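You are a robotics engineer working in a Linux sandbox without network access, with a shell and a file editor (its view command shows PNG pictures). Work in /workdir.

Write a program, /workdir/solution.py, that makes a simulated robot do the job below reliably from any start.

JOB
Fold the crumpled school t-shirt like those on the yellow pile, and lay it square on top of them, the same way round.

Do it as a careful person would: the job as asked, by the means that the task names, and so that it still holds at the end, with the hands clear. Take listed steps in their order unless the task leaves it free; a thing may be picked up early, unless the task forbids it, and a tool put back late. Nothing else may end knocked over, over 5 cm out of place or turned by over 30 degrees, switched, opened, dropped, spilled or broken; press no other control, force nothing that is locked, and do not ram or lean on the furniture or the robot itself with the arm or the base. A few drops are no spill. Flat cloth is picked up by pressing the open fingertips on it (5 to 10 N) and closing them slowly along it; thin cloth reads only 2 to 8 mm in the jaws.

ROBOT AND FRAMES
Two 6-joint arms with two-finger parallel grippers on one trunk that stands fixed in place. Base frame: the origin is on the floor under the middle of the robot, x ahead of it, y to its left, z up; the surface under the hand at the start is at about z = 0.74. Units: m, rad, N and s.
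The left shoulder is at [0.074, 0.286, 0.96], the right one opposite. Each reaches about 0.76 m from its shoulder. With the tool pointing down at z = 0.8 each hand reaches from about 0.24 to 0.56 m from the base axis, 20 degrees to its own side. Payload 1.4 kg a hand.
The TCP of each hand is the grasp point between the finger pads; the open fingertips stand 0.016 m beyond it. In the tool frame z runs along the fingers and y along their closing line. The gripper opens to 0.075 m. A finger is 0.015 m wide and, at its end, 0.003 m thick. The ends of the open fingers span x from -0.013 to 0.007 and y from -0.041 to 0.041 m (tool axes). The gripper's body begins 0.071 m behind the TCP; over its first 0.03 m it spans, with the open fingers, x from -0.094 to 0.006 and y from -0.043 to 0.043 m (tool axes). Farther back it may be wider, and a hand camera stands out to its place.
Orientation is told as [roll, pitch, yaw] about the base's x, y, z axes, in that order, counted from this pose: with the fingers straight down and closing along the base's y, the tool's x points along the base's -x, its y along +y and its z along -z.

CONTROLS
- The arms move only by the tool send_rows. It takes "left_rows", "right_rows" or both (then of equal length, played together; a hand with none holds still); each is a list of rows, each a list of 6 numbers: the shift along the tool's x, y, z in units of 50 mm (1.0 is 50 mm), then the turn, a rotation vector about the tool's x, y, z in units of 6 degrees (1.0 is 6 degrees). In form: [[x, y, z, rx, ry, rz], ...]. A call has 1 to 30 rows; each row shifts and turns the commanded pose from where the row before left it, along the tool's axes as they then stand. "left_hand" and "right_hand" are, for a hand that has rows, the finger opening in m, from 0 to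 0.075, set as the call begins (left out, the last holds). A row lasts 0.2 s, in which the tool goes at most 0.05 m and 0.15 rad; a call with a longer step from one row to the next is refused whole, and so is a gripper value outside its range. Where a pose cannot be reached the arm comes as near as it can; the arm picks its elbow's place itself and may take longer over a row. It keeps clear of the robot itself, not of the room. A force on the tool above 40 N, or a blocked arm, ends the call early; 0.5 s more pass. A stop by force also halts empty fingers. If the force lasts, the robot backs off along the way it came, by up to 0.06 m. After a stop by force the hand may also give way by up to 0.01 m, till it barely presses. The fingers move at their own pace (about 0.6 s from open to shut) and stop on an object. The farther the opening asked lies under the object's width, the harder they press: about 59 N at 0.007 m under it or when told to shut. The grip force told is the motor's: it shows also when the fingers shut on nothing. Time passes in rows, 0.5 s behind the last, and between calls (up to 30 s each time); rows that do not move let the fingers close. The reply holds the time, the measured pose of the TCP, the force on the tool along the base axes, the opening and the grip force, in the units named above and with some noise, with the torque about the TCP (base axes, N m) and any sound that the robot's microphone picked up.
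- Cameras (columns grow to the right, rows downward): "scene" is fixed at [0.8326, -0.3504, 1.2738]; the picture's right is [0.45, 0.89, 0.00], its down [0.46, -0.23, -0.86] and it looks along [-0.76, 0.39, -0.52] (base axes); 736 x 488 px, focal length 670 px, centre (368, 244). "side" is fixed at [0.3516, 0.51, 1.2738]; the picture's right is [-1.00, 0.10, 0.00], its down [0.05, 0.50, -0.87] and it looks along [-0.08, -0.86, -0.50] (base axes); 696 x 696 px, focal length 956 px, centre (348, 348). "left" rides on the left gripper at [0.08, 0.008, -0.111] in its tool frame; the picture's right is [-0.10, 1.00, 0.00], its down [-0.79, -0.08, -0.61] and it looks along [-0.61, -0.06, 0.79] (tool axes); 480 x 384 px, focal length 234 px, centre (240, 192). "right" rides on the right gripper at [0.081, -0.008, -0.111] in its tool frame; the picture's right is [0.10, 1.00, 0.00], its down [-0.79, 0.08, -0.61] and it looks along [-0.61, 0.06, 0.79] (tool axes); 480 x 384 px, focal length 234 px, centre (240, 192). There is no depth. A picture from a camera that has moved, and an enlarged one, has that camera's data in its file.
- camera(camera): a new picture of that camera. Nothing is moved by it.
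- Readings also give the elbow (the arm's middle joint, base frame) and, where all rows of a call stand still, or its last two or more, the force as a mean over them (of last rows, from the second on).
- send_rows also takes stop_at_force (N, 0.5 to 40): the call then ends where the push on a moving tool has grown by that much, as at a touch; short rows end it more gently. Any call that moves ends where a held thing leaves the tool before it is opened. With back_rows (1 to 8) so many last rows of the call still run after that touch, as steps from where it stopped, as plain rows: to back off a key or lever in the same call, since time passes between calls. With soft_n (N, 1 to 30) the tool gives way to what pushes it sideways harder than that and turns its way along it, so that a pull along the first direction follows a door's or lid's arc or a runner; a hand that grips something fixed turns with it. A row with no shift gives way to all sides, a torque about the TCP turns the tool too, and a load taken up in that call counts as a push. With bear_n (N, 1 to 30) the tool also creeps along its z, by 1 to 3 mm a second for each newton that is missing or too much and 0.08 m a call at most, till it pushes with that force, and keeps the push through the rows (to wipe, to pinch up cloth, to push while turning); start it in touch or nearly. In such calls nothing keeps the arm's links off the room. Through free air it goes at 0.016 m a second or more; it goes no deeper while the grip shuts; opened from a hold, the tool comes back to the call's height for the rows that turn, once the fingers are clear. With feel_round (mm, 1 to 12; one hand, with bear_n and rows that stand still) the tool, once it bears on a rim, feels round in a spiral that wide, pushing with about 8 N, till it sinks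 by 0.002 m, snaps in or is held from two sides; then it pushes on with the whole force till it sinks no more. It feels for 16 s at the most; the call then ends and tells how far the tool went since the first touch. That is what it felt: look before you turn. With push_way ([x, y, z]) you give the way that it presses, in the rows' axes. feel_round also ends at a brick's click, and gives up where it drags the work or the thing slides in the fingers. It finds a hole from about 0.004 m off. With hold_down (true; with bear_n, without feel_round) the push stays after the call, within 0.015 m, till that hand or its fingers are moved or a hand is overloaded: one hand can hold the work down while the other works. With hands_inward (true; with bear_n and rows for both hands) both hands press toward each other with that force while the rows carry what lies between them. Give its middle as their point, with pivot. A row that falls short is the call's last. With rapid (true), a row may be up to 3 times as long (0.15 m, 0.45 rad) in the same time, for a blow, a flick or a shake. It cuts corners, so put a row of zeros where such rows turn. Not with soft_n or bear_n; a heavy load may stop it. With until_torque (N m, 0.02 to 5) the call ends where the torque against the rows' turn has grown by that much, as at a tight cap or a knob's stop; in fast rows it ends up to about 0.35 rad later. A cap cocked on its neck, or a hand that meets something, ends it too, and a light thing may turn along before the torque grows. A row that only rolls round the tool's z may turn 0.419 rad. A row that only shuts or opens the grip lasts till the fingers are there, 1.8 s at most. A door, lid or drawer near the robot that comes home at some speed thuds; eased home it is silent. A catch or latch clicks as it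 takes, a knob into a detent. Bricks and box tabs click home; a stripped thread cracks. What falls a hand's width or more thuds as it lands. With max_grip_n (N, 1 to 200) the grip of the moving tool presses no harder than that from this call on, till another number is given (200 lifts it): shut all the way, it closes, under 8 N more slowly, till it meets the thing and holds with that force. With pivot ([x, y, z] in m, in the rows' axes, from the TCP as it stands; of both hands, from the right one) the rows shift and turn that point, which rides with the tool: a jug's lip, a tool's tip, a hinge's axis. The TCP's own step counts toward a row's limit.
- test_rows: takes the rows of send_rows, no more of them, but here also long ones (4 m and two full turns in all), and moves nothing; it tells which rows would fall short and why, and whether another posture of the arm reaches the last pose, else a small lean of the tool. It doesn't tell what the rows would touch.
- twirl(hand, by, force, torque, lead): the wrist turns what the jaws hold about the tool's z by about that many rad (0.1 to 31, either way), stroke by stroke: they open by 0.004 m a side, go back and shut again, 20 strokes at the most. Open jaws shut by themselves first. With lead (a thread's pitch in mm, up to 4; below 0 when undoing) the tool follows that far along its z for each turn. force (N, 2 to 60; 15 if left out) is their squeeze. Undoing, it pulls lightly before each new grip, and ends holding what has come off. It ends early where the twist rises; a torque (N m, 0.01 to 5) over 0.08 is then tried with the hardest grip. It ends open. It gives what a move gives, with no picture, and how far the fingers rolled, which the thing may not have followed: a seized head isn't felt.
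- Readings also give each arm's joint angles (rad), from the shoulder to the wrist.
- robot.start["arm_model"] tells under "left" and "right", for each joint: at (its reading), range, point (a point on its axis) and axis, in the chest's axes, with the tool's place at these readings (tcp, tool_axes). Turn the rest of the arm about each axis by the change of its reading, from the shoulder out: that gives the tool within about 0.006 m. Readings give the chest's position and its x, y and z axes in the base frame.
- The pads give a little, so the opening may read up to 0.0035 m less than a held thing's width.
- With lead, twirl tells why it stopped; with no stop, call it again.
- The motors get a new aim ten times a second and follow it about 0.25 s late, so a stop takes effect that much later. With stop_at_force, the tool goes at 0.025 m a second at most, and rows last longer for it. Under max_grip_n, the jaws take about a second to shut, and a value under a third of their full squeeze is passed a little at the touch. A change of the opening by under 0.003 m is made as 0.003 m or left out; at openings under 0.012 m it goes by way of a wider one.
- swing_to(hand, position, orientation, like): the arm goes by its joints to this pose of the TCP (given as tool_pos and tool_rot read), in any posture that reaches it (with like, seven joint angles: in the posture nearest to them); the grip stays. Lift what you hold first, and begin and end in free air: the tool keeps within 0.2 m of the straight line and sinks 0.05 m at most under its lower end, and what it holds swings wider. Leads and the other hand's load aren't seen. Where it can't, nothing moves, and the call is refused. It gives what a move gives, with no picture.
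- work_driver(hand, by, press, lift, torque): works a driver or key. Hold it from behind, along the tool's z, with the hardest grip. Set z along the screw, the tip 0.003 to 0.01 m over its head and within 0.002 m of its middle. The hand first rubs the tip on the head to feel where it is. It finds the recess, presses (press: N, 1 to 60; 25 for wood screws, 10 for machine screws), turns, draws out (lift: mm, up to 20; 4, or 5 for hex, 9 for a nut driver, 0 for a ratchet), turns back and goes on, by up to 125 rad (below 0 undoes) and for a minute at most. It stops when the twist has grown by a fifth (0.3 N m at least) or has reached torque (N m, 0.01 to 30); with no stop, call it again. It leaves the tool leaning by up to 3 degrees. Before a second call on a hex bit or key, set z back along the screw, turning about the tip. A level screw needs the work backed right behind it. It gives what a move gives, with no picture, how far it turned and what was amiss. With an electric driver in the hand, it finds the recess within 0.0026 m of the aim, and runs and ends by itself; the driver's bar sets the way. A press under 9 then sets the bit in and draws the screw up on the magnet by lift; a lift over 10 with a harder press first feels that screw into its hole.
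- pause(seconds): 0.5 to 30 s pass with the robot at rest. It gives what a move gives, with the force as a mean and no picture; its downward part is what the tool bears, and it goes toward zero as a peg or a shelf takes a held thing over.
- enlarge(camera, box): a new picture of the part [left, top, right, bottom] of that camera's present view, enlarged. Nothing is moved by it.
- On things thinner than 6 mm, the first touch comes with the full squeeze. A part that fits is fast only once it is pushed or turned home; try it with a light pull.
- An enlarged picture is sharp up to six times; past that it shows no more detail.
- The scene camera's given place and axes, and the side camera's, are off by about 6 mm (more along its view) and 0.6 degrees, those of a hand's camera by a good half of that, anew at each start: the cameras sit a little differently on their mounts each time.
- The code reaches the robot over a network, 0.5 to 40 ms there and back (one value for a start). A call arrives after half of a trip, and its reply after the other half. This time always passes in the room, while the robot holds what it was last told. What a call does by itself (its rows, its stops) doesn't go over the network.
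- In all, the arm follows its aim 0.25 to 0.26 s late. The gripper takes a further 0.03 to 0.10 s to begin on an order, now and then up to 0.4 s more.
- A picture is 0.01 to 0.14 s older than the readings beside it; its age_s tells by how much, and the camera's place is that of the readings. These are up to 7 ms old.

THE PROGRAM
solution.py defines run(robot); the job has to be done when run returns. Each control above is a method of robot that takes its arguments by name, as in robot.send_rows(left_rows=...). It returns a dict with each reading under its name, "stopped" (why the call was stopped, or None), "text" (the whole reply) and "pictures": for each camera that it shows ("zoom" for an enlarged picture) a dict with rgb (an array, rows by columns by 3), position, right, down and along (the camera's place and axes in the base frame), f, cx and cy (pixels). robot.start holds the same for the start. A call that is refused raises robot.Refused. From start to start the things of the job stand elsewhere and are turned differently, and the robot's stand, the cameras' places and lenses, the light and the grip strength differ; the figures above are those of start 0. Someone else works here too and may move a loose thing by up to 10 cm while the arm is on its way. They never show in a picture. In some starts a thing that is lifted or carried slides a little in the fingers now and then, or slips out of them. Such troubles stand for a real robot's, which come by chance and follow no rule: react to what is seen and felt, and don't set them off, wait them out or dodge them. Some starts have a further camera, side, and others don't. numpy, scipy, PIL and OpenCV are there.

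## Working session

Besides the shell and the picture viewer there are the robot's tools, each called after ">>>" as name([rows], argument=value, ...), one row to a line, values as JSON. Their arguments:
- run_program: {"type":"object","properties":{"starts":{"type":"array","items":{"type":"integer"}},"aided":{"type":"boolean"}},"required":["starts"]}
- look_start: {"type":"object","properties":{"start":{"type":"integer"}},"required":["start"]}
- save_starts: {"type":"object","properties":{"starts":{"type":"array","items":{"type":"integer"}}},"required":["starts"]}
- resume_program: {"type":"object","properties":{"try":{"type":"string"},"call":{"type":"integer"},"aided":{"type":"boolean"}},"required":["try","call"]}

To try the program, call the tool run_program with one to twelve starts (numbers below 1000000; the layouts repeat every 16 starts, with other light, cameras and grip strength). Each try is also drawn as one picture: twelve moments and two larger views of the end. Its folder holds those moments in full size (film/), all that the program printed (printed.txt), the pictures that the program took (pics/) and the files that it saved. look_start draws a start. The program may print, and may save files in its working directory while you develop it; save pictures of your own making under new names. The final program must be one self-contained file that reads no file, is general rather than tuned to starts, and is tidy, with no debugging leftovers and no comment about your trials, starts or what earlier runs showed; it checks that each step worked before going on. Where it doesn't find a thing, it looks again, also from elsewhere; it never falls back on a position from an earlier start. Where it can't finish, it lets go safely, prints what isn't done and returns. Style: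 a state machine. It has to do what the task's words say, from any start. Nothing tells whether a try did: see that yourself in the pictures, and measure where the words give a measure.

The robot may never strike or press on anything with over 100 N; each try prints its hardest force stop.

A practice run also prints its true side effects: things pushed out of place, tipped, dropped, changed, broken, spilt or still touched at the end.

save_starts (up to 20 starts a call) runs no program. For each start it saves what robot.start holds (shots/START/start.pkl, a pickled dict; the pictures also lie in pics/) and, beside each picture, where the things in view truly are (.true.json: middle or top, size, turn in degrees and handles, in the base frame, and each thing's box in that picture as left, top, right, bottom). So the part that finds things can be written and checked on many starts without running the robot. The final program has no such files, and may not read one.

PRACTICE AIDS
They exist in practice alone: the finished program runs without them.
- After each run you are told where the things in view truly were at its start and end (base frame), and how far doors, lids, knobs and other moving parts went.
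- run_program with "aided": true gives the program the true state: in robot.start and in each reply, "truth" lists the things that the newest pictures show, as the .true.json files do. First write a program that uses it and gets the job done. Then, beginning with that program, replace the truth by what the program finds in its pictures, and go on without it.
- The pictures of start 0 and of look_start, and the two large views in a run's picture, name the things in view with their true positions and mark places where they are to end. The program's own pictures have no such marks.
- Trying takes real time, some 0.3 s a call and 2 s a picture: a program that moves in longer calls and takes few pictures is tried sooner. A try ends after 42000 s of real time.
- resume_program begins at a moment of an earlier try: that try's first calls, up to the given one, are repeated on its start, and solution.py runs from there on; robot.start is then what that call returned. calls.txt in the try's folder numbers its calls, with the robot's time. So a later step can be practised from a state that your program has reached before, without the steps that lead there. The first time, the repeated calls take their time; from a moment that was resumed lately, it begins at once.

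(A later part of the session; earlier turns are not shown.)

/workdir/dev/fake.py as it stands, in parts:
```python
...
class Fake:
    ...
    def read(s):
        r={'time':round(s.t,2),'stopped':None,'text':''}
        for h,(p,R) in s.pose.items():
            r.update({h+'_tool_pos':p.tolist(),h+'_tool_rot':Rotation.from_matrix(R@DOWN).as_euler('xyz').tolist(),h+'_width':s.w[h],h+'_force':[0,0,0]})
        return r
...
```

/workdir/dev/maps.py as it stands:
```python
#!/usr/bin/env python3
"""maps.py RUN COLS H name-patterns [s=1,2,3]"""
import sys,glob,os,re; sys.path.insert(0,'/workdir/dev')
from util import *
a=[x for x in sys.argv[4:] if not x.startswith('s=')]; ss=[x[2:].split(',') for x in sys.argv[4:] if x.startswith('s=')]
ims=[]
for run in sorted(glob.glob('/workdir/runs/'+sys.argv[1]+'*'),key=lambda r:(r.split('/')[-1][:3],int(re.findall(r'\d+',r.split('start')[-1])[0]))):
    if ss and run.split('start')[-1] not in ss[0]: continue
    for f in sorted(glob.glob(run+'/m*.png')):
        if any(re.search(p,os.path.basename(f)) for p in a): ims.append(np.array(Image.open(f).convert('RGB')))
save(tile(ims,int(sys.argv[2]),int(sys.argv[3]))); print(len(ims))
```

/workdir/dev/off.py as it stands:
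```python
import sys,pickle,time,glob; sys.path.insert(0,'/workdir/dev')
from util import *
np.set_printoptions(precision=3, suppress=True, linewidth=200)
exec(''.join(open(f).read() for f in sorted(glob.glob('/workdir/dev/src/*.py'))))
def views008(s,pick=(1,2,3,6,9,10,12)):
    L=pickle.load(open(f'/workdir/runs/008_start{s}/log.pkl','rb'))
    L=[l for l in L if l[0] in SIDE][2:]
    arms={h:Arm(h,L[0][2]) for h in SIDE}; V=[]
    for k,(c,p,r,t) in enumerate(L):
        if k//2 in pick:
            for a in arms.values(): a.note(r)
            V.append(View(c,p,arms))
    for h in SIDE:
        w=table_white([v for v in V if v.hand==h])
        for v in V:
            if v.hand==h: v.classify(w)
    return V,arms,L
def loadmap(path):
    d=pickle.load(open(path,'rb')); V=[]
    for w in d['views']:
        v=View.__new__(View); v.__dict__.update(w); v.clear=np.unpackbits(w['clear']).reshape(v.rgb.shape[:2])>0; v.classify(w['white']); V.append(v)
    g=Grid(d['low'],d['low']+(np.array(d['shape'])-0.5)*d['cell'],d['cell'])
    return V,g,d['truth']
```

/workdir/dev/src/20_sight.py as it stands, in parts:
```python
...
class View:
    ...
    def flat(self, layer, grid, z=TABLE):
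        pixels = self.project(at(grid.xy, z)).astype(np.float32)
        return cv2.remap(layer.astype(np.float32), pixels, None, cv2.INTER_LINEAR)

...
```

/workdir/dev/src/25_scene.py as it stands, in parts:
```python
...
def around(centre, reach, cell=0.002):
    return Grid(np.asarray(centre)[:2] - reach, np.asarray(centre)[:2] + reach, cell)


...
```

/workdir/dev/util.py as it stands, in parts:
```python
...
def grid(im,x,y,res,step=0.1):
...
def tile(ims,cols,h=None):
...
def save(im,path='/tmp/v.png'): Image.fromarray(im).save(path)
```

View /tmp/v.png

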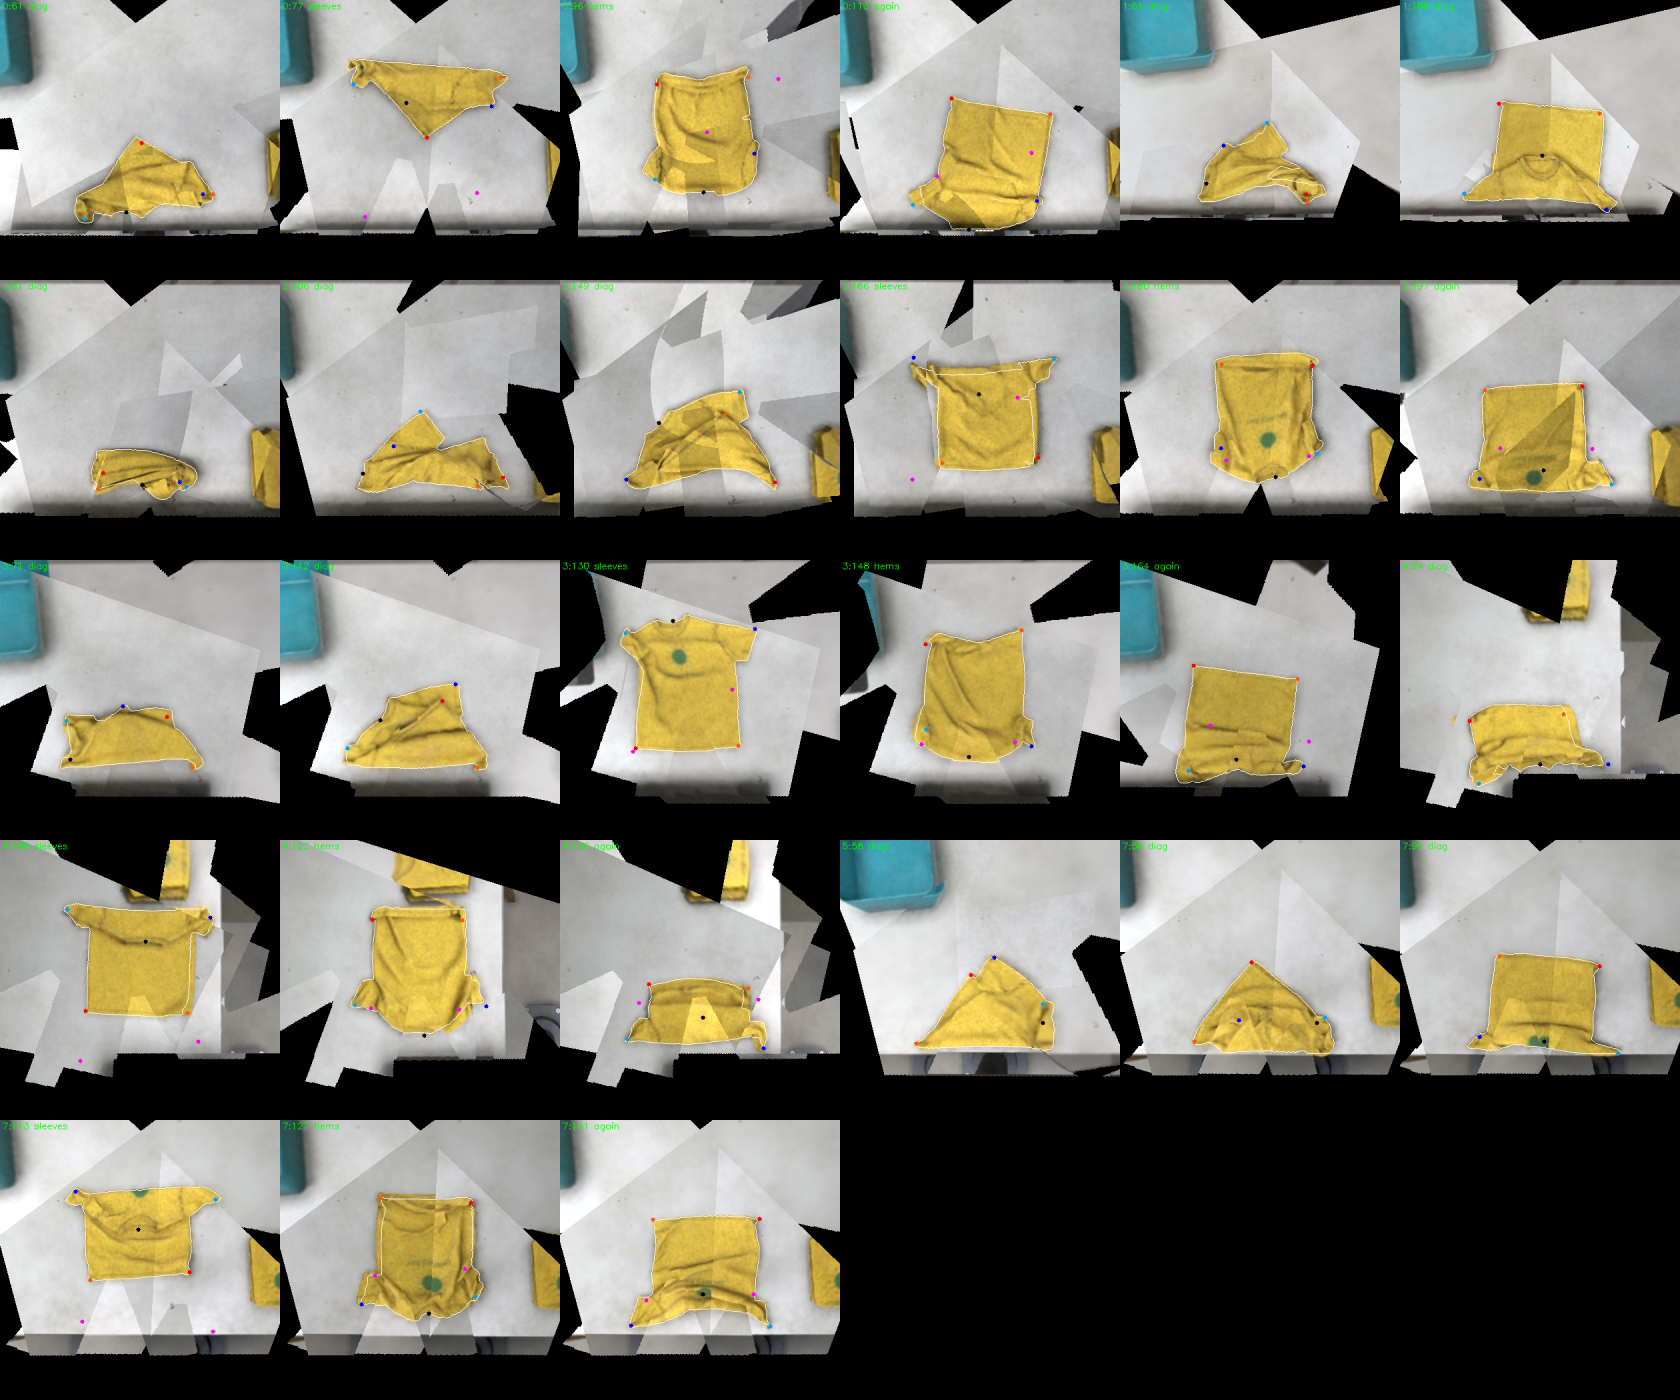

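```bash
cd /workdir; python dev/maps.py 009 6 280 diag sleeves hems again s=8,9,10,12,15; cp /tmp/v.png /tmp/v2.png; cat > /tmp/t1.py <<'E'
exec(open('/workdir/dev/off.py').read())
ims=[]
for f in ['009_start3/m0130_sleeves','009_start2/m0180_hems','009_start1/m0100_diag']:
    V,g,t=loadmap(glob.glob('/workdir/runs/'+f[:-9]+'*'+f[-4:]+'.pkl')[-1] if 0 else sorted(glob.glob('/workdir/runs/'+f.split('/')[0]+'/*'+f.split('_')[-1]+'.pkl'))[-1])
    c=np.mean(t['own_corners'],0)[:2]; g=around(c,0.26,0.001); print(t['own_corners'],t['neck'],t['lies_open'])
    for v in V[:2]:
        im=v.flat(v.rgb,g,0.745).astype('u1')[::-1,::-1]
        ims.append(grid(im,(g.low[0],g.low[0]+0.52),(g.low[1],g.low[1]+0.52),0.001))
save(tile([ims[k] for k in(0,2,4,1,3,5)],3))
E
python /tmp/t1.py
```

```text
20
[[0.288, -0.014, 0.747], [0.295, -0.323, 0.743], [0.645, -0.373, 0.746], [0.634, 0.016, 0.755]] [0.669, -0.127, 0.742] 0.83Traceback (most recent call last):
  File "/tmp/t1.py", line 4, in <module>
    V,g,t=loadmap(glob.glob('/workdir/runs/'+f[:-9]+'*'+f[-4:]+'.pkl')[-1] if 0 else sorted(glob.glob('/workdir/runs/'+f.split('/')[0]+'/*'+f.split('_')[-1]+'.pkl'))[-1])
          ~~~~~~~^^^^^^^^^^^^^^^^^^^^^^^^^^^^^^^^^^^^^^^^^^^^^^^^^^^^^^^^^^^^^^^^^^^^^^^^^^^^^^^^^^^^^^^^^^^^^^^^^^^^^^^^^^^^^^^^^^^^^^^^^^^^^^^^^^^^^^^^^^^^^^^^^^^^^^^^^
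  File "<string>", line 19, in loadmap
ModuleNotFoundError: No module named '<run_path>'
```

View /tmp/v2.png

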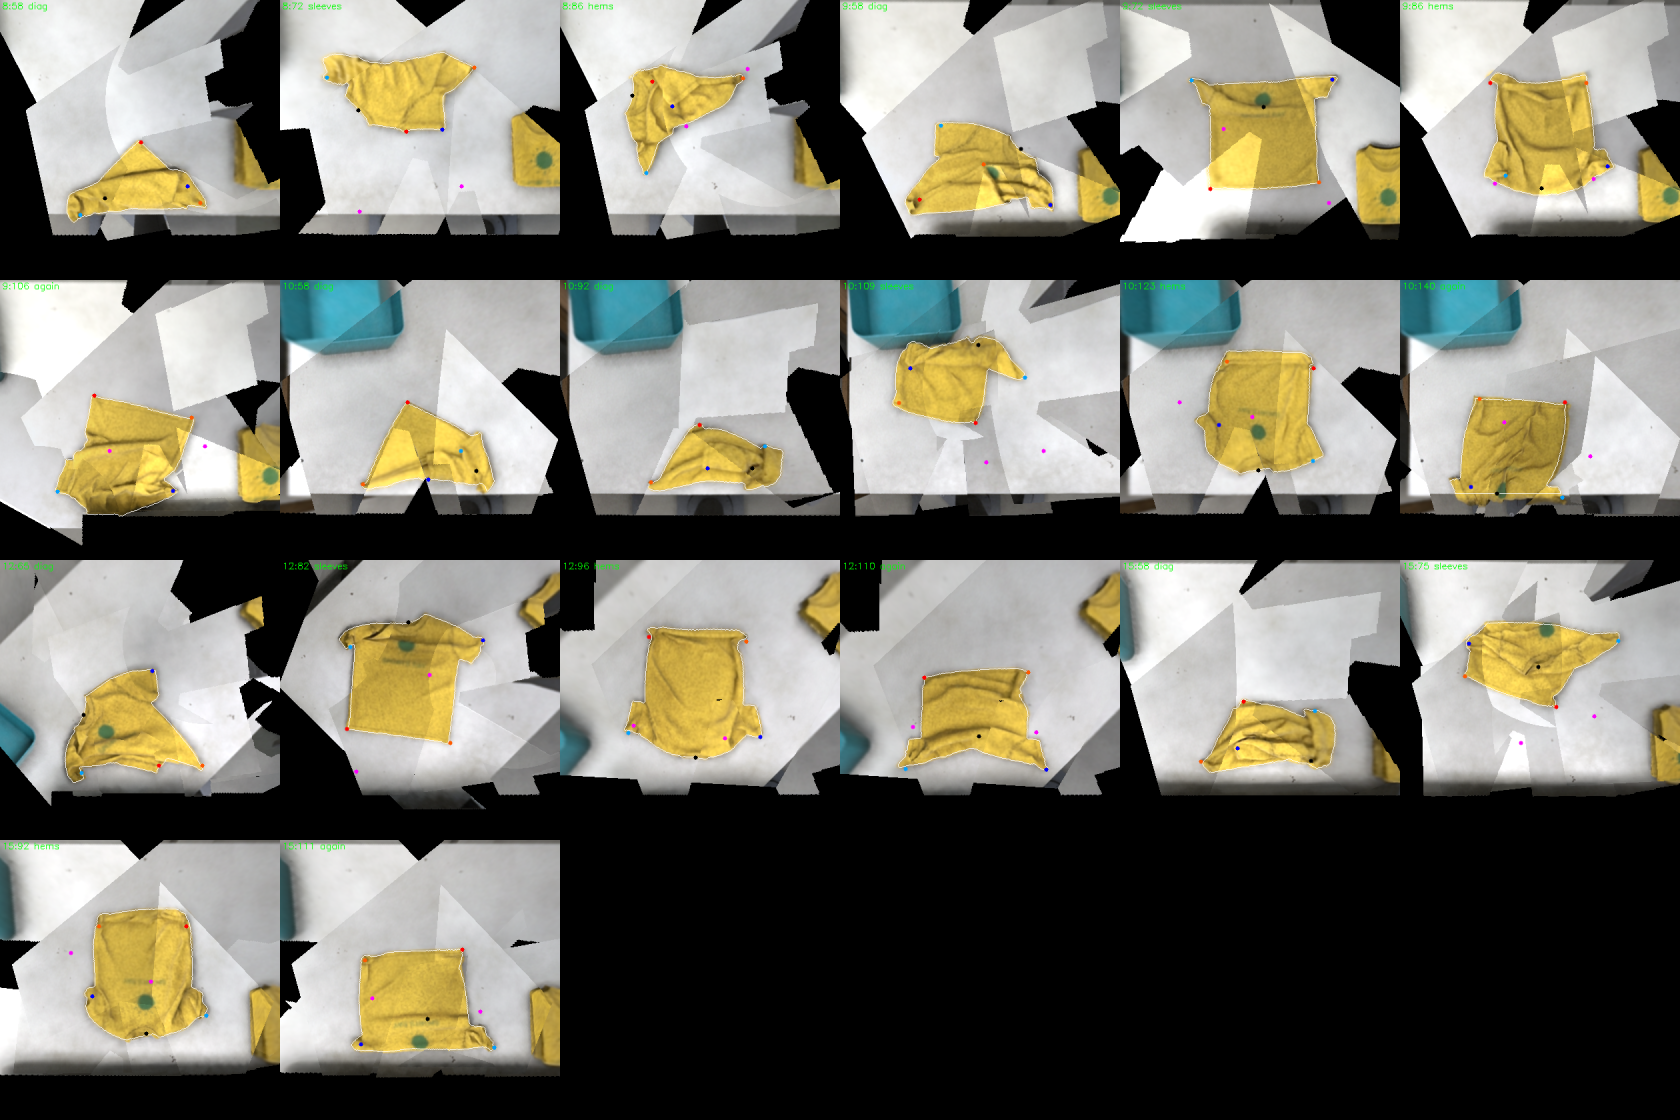

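View /tmp/v.png

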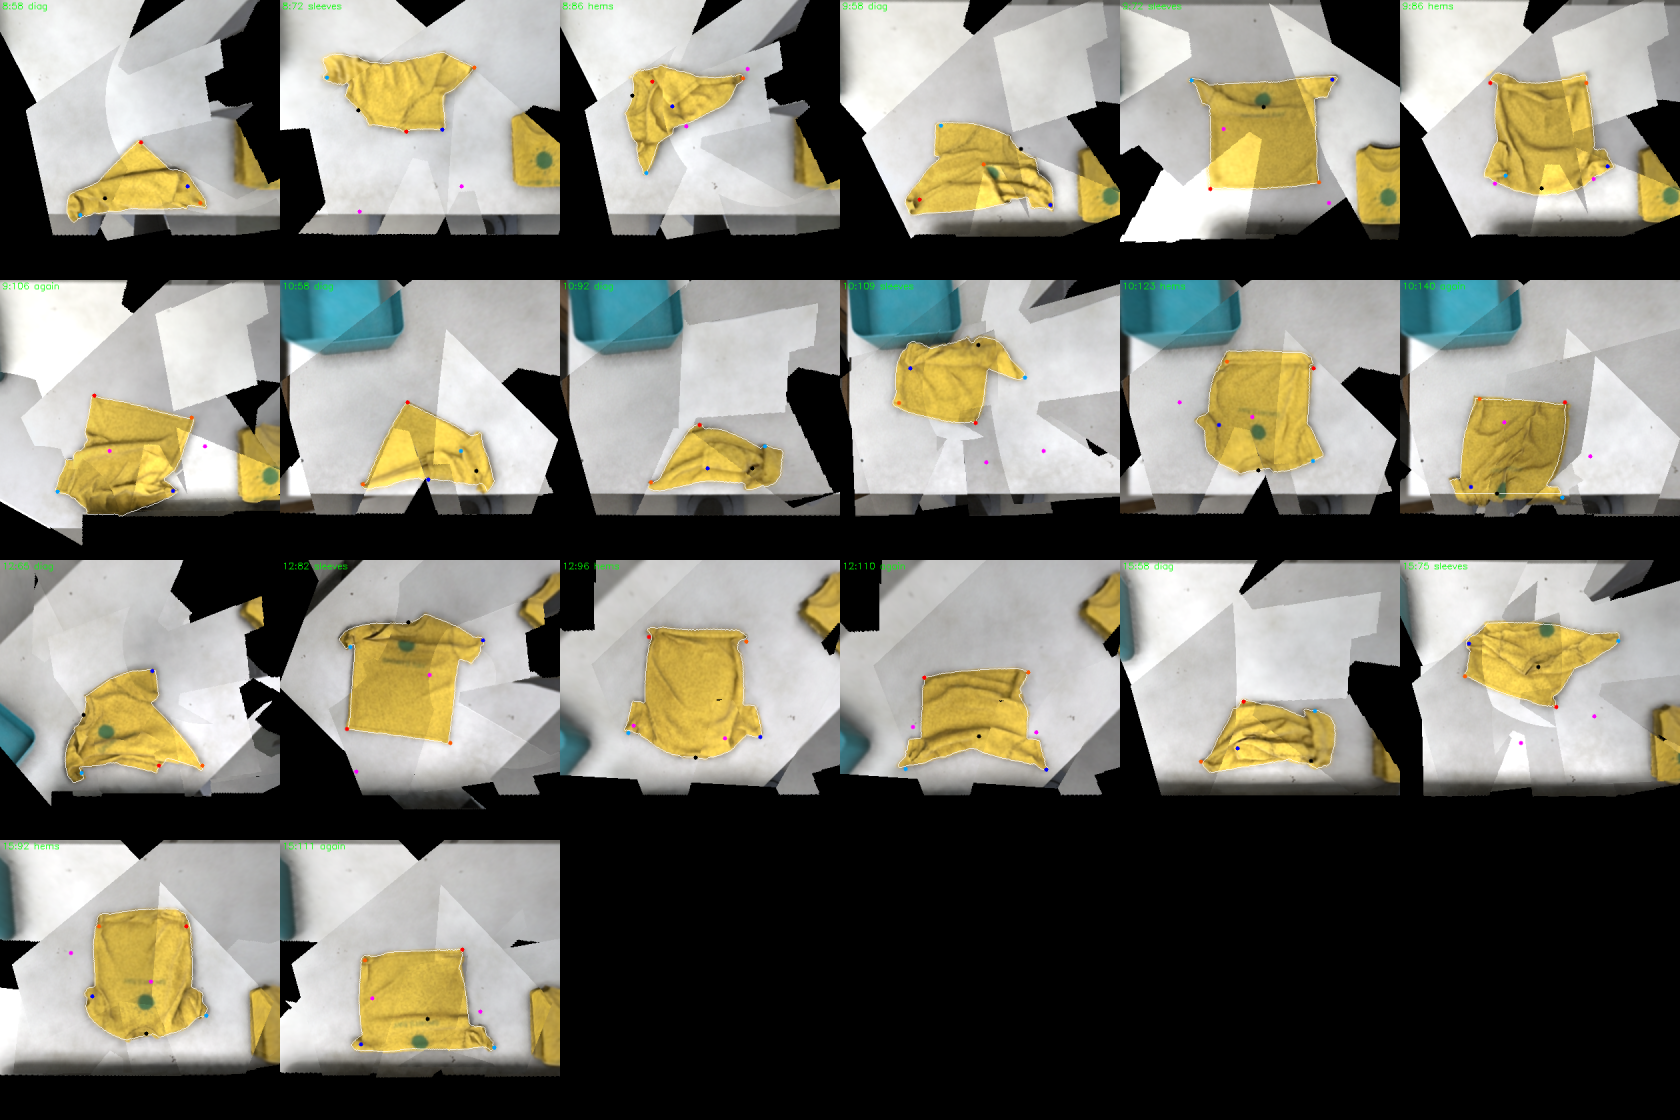

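```bash
cd /workdir; cat > /tmp/t1.py <<'E'
exec(open('/workdir/dev/off.py').read())
ims=[]
for f in ['009_start3/m0130_sleeves','009_start2/m0180_hems','009_start1/m0100_diag']:
    V,g,t=loadmap('/workdir/runs/'+f+'.pkl')
    c=np.mean(t['own_corners'],0)[:2]; g=around(c,0.26,0.001); print(t['own_corners'],t['neck'],t['lies_open'])
    for v in V[:2]:
        im=v.flat(v.rgb,g,0.745).astype('u1')[::-1,::-1]
        ims.append(grid(im,(g.low[0],g.low[0]+0.52),(g.low[1],g.low[1]+0.52),0.001))
save(tile([ims[k] for k in(0,2,4,1,3,5)],3))
E
python /tmp/t1.py; sed -n '/STATE take_tip/,/STATE after_open/p' runs/009_start0/log.txt | cut -c1-230 | grep -v truth | head -60
```

```text
[[0.288, -0.014, 0.747], [0.295, -0.323, 0.743], [0.645, -0.373, 0.746], [0.634, 0.016, 0.755]] [0.669, -0.127, 0.742] 0.83
[[0.596, -0.15, 0.761], [0.6, 0.123, 0.746], [0.347, 0.125, 0.741], [0.331, -0.163, 0.781]] [0.262, -0.039, 0.745] 0.71
[[0.492, 0.058, 0.746], [0.463, -0.244, 0.742], [0.175, -0.262, 0.749], [0.222, 0.162, 0.746]] [0.336, -0.071, 0.755] 0.65
[21 12s 50] STATE take_tip
   22 21.4s dt9.6 real24 l n15 tip[ 0.321 -0.029  1.164] lag[-2.  1. -1.] F[-0.9, 1.2, -1.8] w0.0749 | r n15 tip[ 0.413 -0.09   1.034] lag[-1. -0.  0.] F[-3.0, -0.8, -1.6] w0.0749 ['rapid', 'left_hand', 'right_hand'] 
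   25 23.7s dt2.3 real6 r n5 tip[ 0.296 -0.333  0.981] lag[-2.  2.  0.] F[2.7, 0.1, 2.8] w0.0749 ['rapid'] 
   26 26.8s dt3.1 real8 l n12 tip[0.358 0.012 0.811] lag[2. 1. 1.] F[-3.8, 4.3, 0.8] w0.0399 ['rapid', 'left_hand'] 
   27 27.9s dt1.1 real29 l n3 tip[0.356 0.01  0.749] lag[ 1. -1.  2.] F[-0.9, 2.3, 1.5] w0.0399 [] 
   28 29.1s dt1.2 real64 l n3 tip[0.356 0.01  0.745] lag[ 1. -1. -2.] F[-0.7, 0.6, 7.4] w0.0399 ['bear_n', 'push_way'] 
   29 30.4s dt1.3 real93 l n3 tip[0.356 0.009 0.745] lag[ 1. -2. -2.] F[-0.5, 1.2, 7.9] w0.0034 ['bear_n', 'push_way', 'left_hand'] 
[29 30s 277] STATE trail
   30 33.8s dt3.4 real148 l n13 tip[ 0.3   -0.14   1.222] lag[0. 0. 0.] F[2.3, -4.3, 5.1] w0.0034 [] 
   31 35.3s dt1.5 real60 l n5 tip[ 0.3   -0.14   1.223] lag[-0.  0.  1.] F[-1.8, 2.1, -3.4] w0.0034 ['rapid'] 
   32 38.9s dt3.6 real145 l n15 tip[0.585 0.228 0.781] lag[ 3. -6.  1.] F[-7.4, 1.1, 0.6] w0.003 [] 
   33 41.0s dt2.1 real72 r n7 tip[ 0.329 -0.182  1.19 ] lag[-1.  0. -1.] F[0.6, -1.3, 0.0] w0.0749 ['rapid', 'right_hand'] 
[34 41s 705] span 0.336
   35 42.2s dt1.2 real39 l n1 tip[0.585 0.229 0.782] lag[ 4. -5.  1.] F[0.0, -0.3, -0.2] w0.03 ['left_hand'] 
   36 43.2s dt1.0 real20 l n2 tip[0.584 0.231 0.848] lag[0. 0. 0.] F[-2.0, 1.0, -1.8] w0.03 [] 
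   37 44.9s dt1.7 real5 r n6 tip[ 0.299 -0.336  0.981] lag[ 0.  1. -0.] F[-2.7, 1.1, -2.3] w0.0749 ['rapid'] 
   38 46.9s dt2.0 real6 l n7 tip[ 0.425 -0.065  0.81 ] lag[ 3. -0. -0.] F[-5.8, 6.0, 0.5] w0.0403 ['rapid', 'left_hand'] 
   39 48.1s dt1.2 real22 l n3 tip[ 0.42  -0.066  0.75 ] lag[ 1. -1.  3.] F[5.2, -4.6, 0.2] w0.0403 [] 
   40 49.2s dt1.1 real42 l n3 tip[ 0.42  -0.066  0.747] lag[ 0. -1.  0.] F[-2.8, 2.2, 6.2] w0.0403 ['bear_n', 'push_way'] 
   41 55.2s dt6.0 real210 l n3 tip[ 0.425 -0.067  0.747] lag[ 5. -3.  0.] F[1.4, -1.1, 7.5] w0.0046 ['bear_n', 'push_way', 'left_hand'] 
[41 55s 1048] STATE trail
   42 58.3s dt3.1 real106 l n12 tip[ 0.299 -0.142  1.22 ] lag[0. 0. 0.] F[1.6, -3.8, 5.3] w0.0042 [] 
   43 59.8s dt1.5 real47 l n5 tip[ 0.296 -0.144  1.22 ] lag[-2. -1. -0.] F[-0.7, 2.1, -4.4] w0.0038 ['rapid'] 
   44 63.4s dt3.6 real115 l n15 tip[0.586 0.234 0.784] lag[ 3. -3.  3.] F[-6.2, 2.4, 0.5] w0.0038 [] 
   45 65.5s dt2.1 real62 r n7 tip[ 0.331 -0.182  1.192] lag[ 1.  0. -0.] F[-1.1, -0.2, -1.7] w0.0749 ['rapid', 'right_hand'] 
[46 66s 1381] span 0.365
   47 68.3s dt2.8 real62 r n10 tip[ 0.391 -0.074  0.811] lag[-1. -0.  1.] F[-3.8, -3.5, 0.1] w0.0399 ['rapid', 'right_hand'] 
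   48 69.5s dt1.2 real22 r n3 tip[ 0.392 -0.073  0.749] lag[-0.  1.  2.] F[-2.9, -1.0, 1.5] w0.0399 [] 
   49 70.6s dt1.1 real28 r n3 tip[ 0.392 -0.073  0.743] lag[-0.  1. -4.] F[-1.2, -1.5, 4.5] w0.0399 ['bear_n', 'push_way'] 
   50 76.5s dt5.9 real215 r n3 tip[ 0.39  -0.073  0.743] lag[-2.  1. -4.] F[-1.8, 0.0, 7.9] w0.003 ['bear_n', 'push_way', 'right_hand'] 
[50 76s 1707] STATE lay_open
   51 79.6s dt3.1 real107 l n12 tip[0.59  0.181 1.158] lag[-0. -0. -1.] F[3.4, -1.0, 3.4] w0.0034 | r n12 tip[ 0.59  -0.182  1.162] lag[0. 0. 0.] F[-6.3, -0.6, -4.8] w0.0027 [] 
   52 81.1s dt1.5 real50 l n5 tip[0.591 0.182 1.161] lag[1. 0. 1.] F[-2.9, -0.4, -3.2] w0.0034 | r n5 tip[ 0.587 -0.184  1.16 ] lag[-1. -1. -1.] F[-3.3, -1.5, -3.7] w0.0027 ['rapid'] 
   53 84.3s dt3.2 real153 l n13 tip[0.234 0.175 0.751] lag[ 2. -4. -0.] F[1.4, -1.4, 0.8] w0.0034 | r n13 tip[ 0.235 -0.184  0.751] lag[ 3. -0. -1.] F[0.7, 0.7, 0.3] w0.0027 [] 
   54 85.3s dt1.0 real45 l n1 tip[0.232 0.176 0.751] lag[ 1. -3. -1.] F[0.3, 1.1, 1.4] w0.0296 | r n1 tip[ 0.233 -0.185  0.75 ] lag[ 1. -2. -1.] F[0.6, 0.9, -1.5] w0.0296 ['left_hand', 'right_hand'] 
   55 86.5s dt1.2 real33 l n3 tip[0.233 0.179 0.848] lag[0. 0. 0.] F[-0.2, 0.7, -1.6] w0.0296 | r n3 tip[ 0.234 -0.187  0.849] lag[0. 0. 0.] F[-0.6, 0.3, -2.1] w0.0296 [] 
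   56 88.7s dt2.2 real16 l n7 tip[0.344 0.126 1.16 ] lag[1. 1. 1.] F[-0.9, -0.2, -2.1] w0.0749 | r n7 tip[ 0.306 -0.168  1.16 ] lag[-0.  1. -0.] F[0.2, 1.1, 1.1] w0.0749 ['rapid', 'left_hand', 'right_hand'] 
   59 90.5s dt1.8 real4 l n4 tip[0.251 0.112 1.153] lag[-0.  0.  1.] F[0.7, -0.8, -0.6] w0.0749 | r n4 tip[0.251 0.03  1.144] lag[-0.  0. -0.] F[-0.3, -1.3, -1.1] w0.0749 ['rapid', 'right_hand', 'left_hand'] 
[61 90s 2121] STATE after_open
```

View /tmp/v.png

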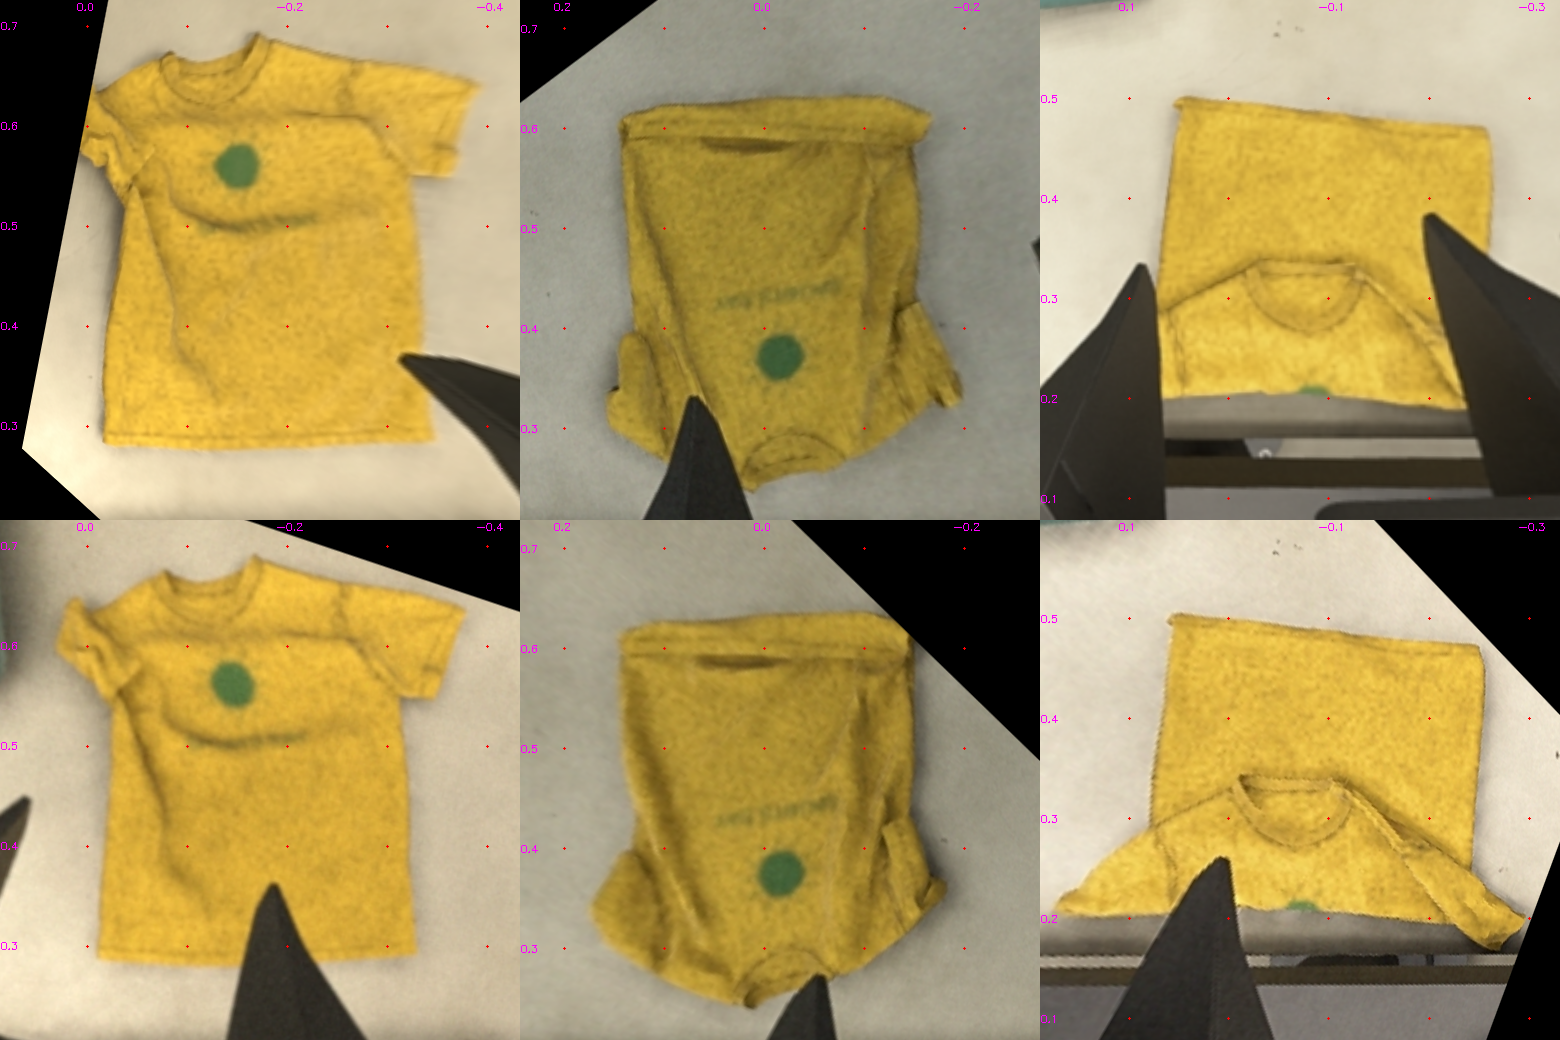

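```bash
cd /workdir
cat > /tmp/t1.py <<'E'
import glob,pickle,numpy as np
np.set_printoptions(precision=3,suppress=True)
D=[]
for f in glob.glob('/workdir/runs/009*/m*.pkl'):
    t=pickle.load(open(f,'rb'))['truth']
    if t: P=np.array(t['own_corners']+[t['neck']]); D.append(np.linalg.norm(P[:,None]-P,axis=-1))
D=np.sort(D,0); print(D[-1]); print(D[-3])
E
python /tmp/t1.py; for s in 1 2 3 5 7 10; do echo == $s; grep -B3 SETBACK runs/009_start$s/log.txt | grep -v -e truth -e '^--' | sed -e "s/'bear_n', 'push_way'/B/" -e 's/real[0-9]* //' | cut -c1-200 | grep -B1 SETBACK | grep -v '^--'; done
```

```text
[[0.    0.326 0.506 0.347 0.418]
 [0.326 0.    0.354 0.491 0.423]
 [0.506 0.354 0.    0.447 0.259]
 [0.347 0.491 0.447 0.    0.26 ]
 [0.418 0.423 0.259 0.26  0.   ]]
[[0.    0.315 0.492 0.331 0.397]
 [0.315 0.    0.348 0.48  0.411]
 [0.492 0.348 0.    0.429 0.253]
 [0.331 0.48  0.429 0.    0.258]
 [0.397 0.411 0.253 0.258 0.   ]]
== 1
   68 114.9s dt3.2 l n13 tip[0.248 0.049 1.205] lag[0. 0. 0.] F[0.6, 0.8, -0.3] w0.0023 | r n13 tip[ 0.245 -0.149  1.19 ] lag[0. 0. 0.] F[-1.2, 0.5, -2.7] w0.0027 [] [('stopped', 'stopped in row 13 (l
[68 115s 2955] SETBACK a move was stopped: stopped in row 13 (left hand): the force on the tool passed its limit at 56 N (the readings are from after the stop); the commanded pose is now the measured 
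   106 176.0s dt1.3 r n3 tip[ 0.196 -0.258  0.812] lag[-0.  1. -2.] F[10.7, -0.2, 4.9] w0.0 [B, 'right_hand'] [('stops so far', '1, the hardest at 56 N')]
[106 176s 4443] SETBACK the fingers shut on nothing
== 2
   69 104.2s dt1.3 r n3 tip[ 0.316 -0.245  0.89 ] lag[ -0.   3. -11.] F[5.4, -12.0, 3.4] w0.0 [B, 'right_hand'] [('the left forearm leant on something, up to 24 N', '')]
[69 104s 2491] SETBACK the fingers shut on nothing
   112 176.8s dt1.6 r n3 tip[0.437 0.012 0.939] lag[  2.   9. 190.] F[0.9, -0.6, -0.3] w0.0 [B, 'right_hand'] [('hardest press of base, trunk or arm so far', '31 N')]
[112 177s 3632] SETBACK the fingers shut on nothing
== 3
   29 30.9s dt1.3 r n3 tip[ 0.357 -0.39   0.737] lag[ -0.   1. -10.] F[-3.8, 0.6, 8.6] w0.0 [B, 'right_hand'] 
[29 31s 116] SETBACK the fingers shut on nothing
   79 123.0s dt1.5 r n3 tip[ 0.396 -0.168  0.795] lag[  2.  -0. -15.] F[-1.5, -1.1, -0.6] w0.0 [B, 'right_hand'] 
[79 123s 2143] SETBACK the fingers shut on nothing
== 5
   67 110.0s dt3.7 l n13 tip[0.258 0.19  1.157] lag[0. 0. 0.] F[-0.3, 0.6, 0.3] w0.0 | r n13 tip[ 0.251 -0.197  1.16 ] lag[0. 0. 0.] F[0.2, 0.2, -0.2] w0.0031 [] [('stopped', 'stopped in row 13 (left 
[67 110s 2689] SETBACK the shirt slipped from the fingers
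== 7
   67 105.3s dt1.8 l n14 tip[0.339 0.138 1.068] lag[0. 0. 0.] F[0.2, -6.1, 0.4] w0.0045 | r n14 tip[ 0.345 -0.159  1.072] lag[0. 0. 0.] F[0.2, 8.7, -1.2] w0.005 [] [('stopped', 'stopped in row 7 (left
[67 105s 2829] SETBACK a move was stopped: stopped in row 7 (left hand): the arm was blocked; the commanded pose is now the measured one
== 10
   60 91.8s dt0.7 l n12 tip[0.341 0.062 1.026] lag[0. 0. 0.] F[0.1, -1.1, 0.2] w0.0394 | r n12 tip[ 0.353 -0.113  1.041] lag[0. 0. 0.] F[0.1, 0.2, -1.3] w0.0397 [] [('stopped', 'stopped in row 1 (left
[60 92s 2380] SETBACK a move was stopped: stopped in row 1 (left hand): the arm was blocked (arm near the other arm); the commanded pose is now the measured one
```

```bash
cd /workdir; f(){ grep -E "^ +($2) |^\[($2) " runs/009_start$1/log.txt | grep -v truth | sed -e "s/'bear_n', 'push_way'/B/" -e 's/real[0-9]* //' -e "s/'left_hand', 'right_hand'/G/" -e 's/  */ /g' | cut -c1-${3:-260}; echo; }; f 2 '61|62|63|64|65|66|67|68'; f 3 '26|27|28|71|72|73|74|75|76|77|78'; f 10 '58|59|60' 330; f 1 '100|101|102|103|104|105'; grep -h truth runs/009_start3/log.txt | head -3 | cut -c1-200
```

```text
[61 91s 2461] STATE after_open
[61 91s 2461] relay left [ 0.246 -0.112] [ 0.246 -0.094] 0.022
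[61 91s 2461] relay right [ 0.231 -0.131] [ 0.24 -0.127] 0.007
[61 91s 2461] travel conflict [ 0.016 -0.002 -0.018 -0.029 -0.033 -0.04 -0.047 -0.047 -0.043 -0.042 -0.042 -0.044 -0.045 -0.048 -0.051 -0.047]
 62 94.6s dt3.7 l n13 tip[0.301 0.332 0.98 ] lag[ 2. -1. -0.] F[2.8, 0.1, 1.8] w0.0746 | r n13 tip[ 0.302 -0.337 0.984] lag[ 1. -0. 1.] F[-2.5, -0.8, -1.1] w0.0745 ['rapid'] 
 63 96.9s dt2.3 l n8 tip[ 0.245 -0.095 0.816] lag[-0. -1. 3.] F[-2.2, 2.3, -1.5] w0.0396 ['rapid', 'left_hand'] 
 64 98.1s dt1.2 r n5 tip[ 0.315 -0.245 0.901] lag[0. 0. 0.] F[6.6, -14.8, 5.4] w0.0381 ['rapid', 'right_hand'] [('right hand out of reach, approached as far as the arm can', 'row 3 (row 3: the arm would meet the other arm; short by 0.028 m and 0.07 rad)'), ('t
 65 99.0s dt0.9 l n9 tip[ 0.235 -0.066 0.814] lag[-10. 27. 65.] F[0.5, -0.2, -0.8] w0.0396 | r n9 tip[ 0.317 -0.248 0.901] lag[0. 0. 0.] F[5.4, -14.9, 2.6] w0.0381 [] [('right hand out of reach, approached as far as the arm can', 'row 1 (row 1: the arm would m
 66 100.2s dt1.2 l n3 tip[ 0.237 -0.071 0.807] lag[-8. 22. 59.] F[-0.8, 5.7, 1.8] w0.0396 [B] [('the left forearm leant on something, up to 17 N', '')]
 67 101.7s dt1.5 l n3 tip[ 0.239 -0.076 0.801] lag[-6. 17. 53.] F[-3.6, 9.4, 2.8] w0.0 [B, 'left_hand'] [('the left forearm leant on something, up to 18 N', '')]
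 68 102.9s dt1.2 r n3 tip[ 0.32 -0.251 0.893] lag[ 3. -3. -8.] F[7.4, -14.7, 2.5] w0.0382 [B] [('the left forearm leant on something, up to 17 N', '')]

 26 27.3s dt1.5 r n5 tip[ 0.357 -0.391 0.811] lag[-1. 0. 1.] F[-2.3, 0.8, 1.8] w0.04 ['rapid', 'right_hand'] 
 27 28.4s dt1.1 r n3 tip[ 0.358 -0.39 0.746] lag[ 1. 2. -1.] F[-1.8, 0.3, 0.4] w0.04 [] 
 28 29.6s dt1.2 r n3 tip[ 0.359 -0.39 0.74 ] lag[ 1. 1. -7.] F[0.5, -0.3, 1.2] w0.04 [B] 
[71 110s 2100] STATE after_open
[71 110s 2100] relay left [0.37 0.014] [ 0.366 -0.003] 0.002
[71 110s 2100] relay right [ 0.413 -0.157] [ 0.394 -0.163] 0.003
[71 110s 2100] travel conflict [ 0.049 0.032 0.016 0.001 -0.012 -0.023 -0.036 -0.043 -0.042 -0.049 -0.049 -0.043 -0.041 -0.032 -0.021 -0.006]
 72 113.3s dt3.3 l n12 tip[0.297 0.333 0.982] lag[-2. 0. 1.] F[4.5, 0.8, 2.0] w0.0751 | r n12 tip[ 0.3 -0.336 0.981] lag[ 1. -1. -0.] F[0.5, -0.4, 1.5] w0.0751 ['rapid'] 
 73 115.7s dt2.4 l n9 tip[ 0.366 -0.001 0.811] lag[-0. 1. 1.] F[-3.7, 5.2, 0.2] w0.04 ['rapid', 'left_hand'] 
 74 117.0s dt1.3 r n4 tip[ 0.396 -0.168 0.816] lag[0. 0. 0.] F[-1.0, -0.1, 1.6] w0.04 ['rapid', 'right_hand'] [('right hand out of reach, approached as far as the arm can', 'row 4 (row 4: the arm would meet the other arm; short by 0.007 m and 0.0 rad)')]
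 75 117.9s dt0.9 l n3 tip[ 0.366 -0.004 0.79 ] lag[-0. -1. 43.] F[2.4, -3.2, 0.7] w0.04 | r n3 tip[ 0.395 -0.167 0.81 ] lag[0. 0. 0.] F[0.0, -0.7, 1.3] w0.04 [] [('right hand out of reach, approached as far as the arm can', 'row 1 (row 1: the arm would meet th
 76 119.0s dt1.1 l n3 tip[ 0.366 -0.004 0.782] lag[-0. -1. 35.] F[0.3, -1.1, 0.3] w0.04 [B] 
 77 120.4s dt1.4 l n3 tip[ 0.366 -0.004 0.777] lag[ 0. -1. 30.] F[0.2, 0.1, 1.1] w0.0 [B, 'left_hand'] 
 78 121.5s dt1.1 r n3 tip[ 0.396 -0.167 0.802] lag[ 1. 0. -8.] F[3.0, 1.3, 1.0] w0.04 [B] 

[58 89s 2375] STATE after_open
[58 89s 2375] relay left [ 0.254 -0.017] [ 0.27 -0.019] 0.001
[58 89s 2375] relay right [ 0.339 -0.115] [ 0.338 -0.097] 0.054
 59 91.1s dt1.9 l n11 tip[0.342 0.061 1.028] lag[0. 0. 0.] F[-0.7, 1.0, 1.2] w0.0394 | r n11 tip[ 0.353 -0.113 1.042] lag[0. 0. 0.] F[-0.6, 0.4, 0.6] w0.0397 ['rapid', G] [('left hand out of reach, approached as far as the arm can', 'row 5 (row 5: the arm would meet the other arm; short by 0.029 m and 0.192 rad)'), ('right hand 
 60 91.8s dt0.7 l n12 tip[0.341 0.062 1.026] lag[0. 0. 0.] F[0.1, -1.1, 0.2] w0.0394 | r n12 tip[ 0.353 -0.113 1.041] lag[0. 0. 0.] F[0.1, 0.2, -1.3] w0.0397 [] [('stopped', 'stopped in row 1 (left hand): the arm was blocked (arm near the other arm); the commanded pose is now the measured one'), ('left hand out of reach, approac
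[60 92s 2380] SETBACK a move was stopped: stopped in row 1 (left hand): the arm was blocked (arm near the other arm); the commanded pose is now the measured one

[100 167s 4422] STATE after_open
[100 167s 4422] relay left [0.222 0.162] [0.216 0.142] 0.004
[100 167s 4422] relay right [ 0.175 -0.262] [ 0.186 -0.262] 0.007
 101 170.8s dt3.4 l n12 tip[0.216 0.137 0.82 ] lag[0. 0. 0.] F[0.0, 0.7, 0.2] w0.0399 | r n12 tip[ 0.197 -0.259 0.813] lag[0. 0. 0.] F[7.3, -0.3, 3.7] w0.04 ['rapid', G] [('left hand out of reach, approached as far as the arm can', "row 12 (row 12: the arm wou
 102 171.5s dt0.7 l n3 tip[0.215 0.14 0.796] lag[-1. -2. 49.] F[1.1, 0.1, 2.6] w0.0399 | r n3 tip[ 0.197 -0.259 0.813] lag[0. 0. 0.] F[8.5, 0.6, 4.2] w0.04 [] [('right hand out of reach, approached as far as the arm can', "row 1 (row 1: the arm would meet the 
 103 172.7s dt1.2 l n3 tip[0.215 0.14 0.792] lag[-1. -2. 45.] F[0.3, 0.6, 2.0] w0.0399 [B] [('stops so far', '1, the hardest at 56 N')]
 104 174.0s dt1.3 l n3 tip[0.215 0.14 0.788] lag[-1. -2. 42.] F[0.2, 0.3, 0.7] w0.0 [B, 'left_hand'] [('stops so far', '1, the hardest at 56 N')]
 105 174.7s dt0.7 r n3 tip[ 0.197 -0.259 0.813] lag[0. 0. 0.] F[8.0, 0.4, 3.5] w0.04 [B] [('right hand out of reach, approached as far as the arm can', "row 1 (row 1: the arm would meet the robot's body; short by 0.0 m and 0.0 rad)"), ('stops so far', '1, the 

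[21 12s 63] survey truth [[0.375, -0.275, 0.741], [0.378, -0.217, 0.742], [0.364, -0.256, 0.763], [0.445, -0.278, 0.741]] [0.437, -0.215, 0.743] 0.21 0.818
[24 22s 91] heap truth [[0.375, -0.275, 0.741], [0.378, -0.217, 0.742], [0.364, -0.256, 0.763], [0.445, -0.278, 0.741]] [0.437, -0.215, 0.743] 0.21 0.818
[37 40s 145] heap truth [[0.375, -0.275, 0.741], [0.378, -0.217, 0.742], [0.364, -0.256, 0.763], [0.445, -0.278, 0.741]] [0.437, -0.215, 0.743] 0.21 0.818
```

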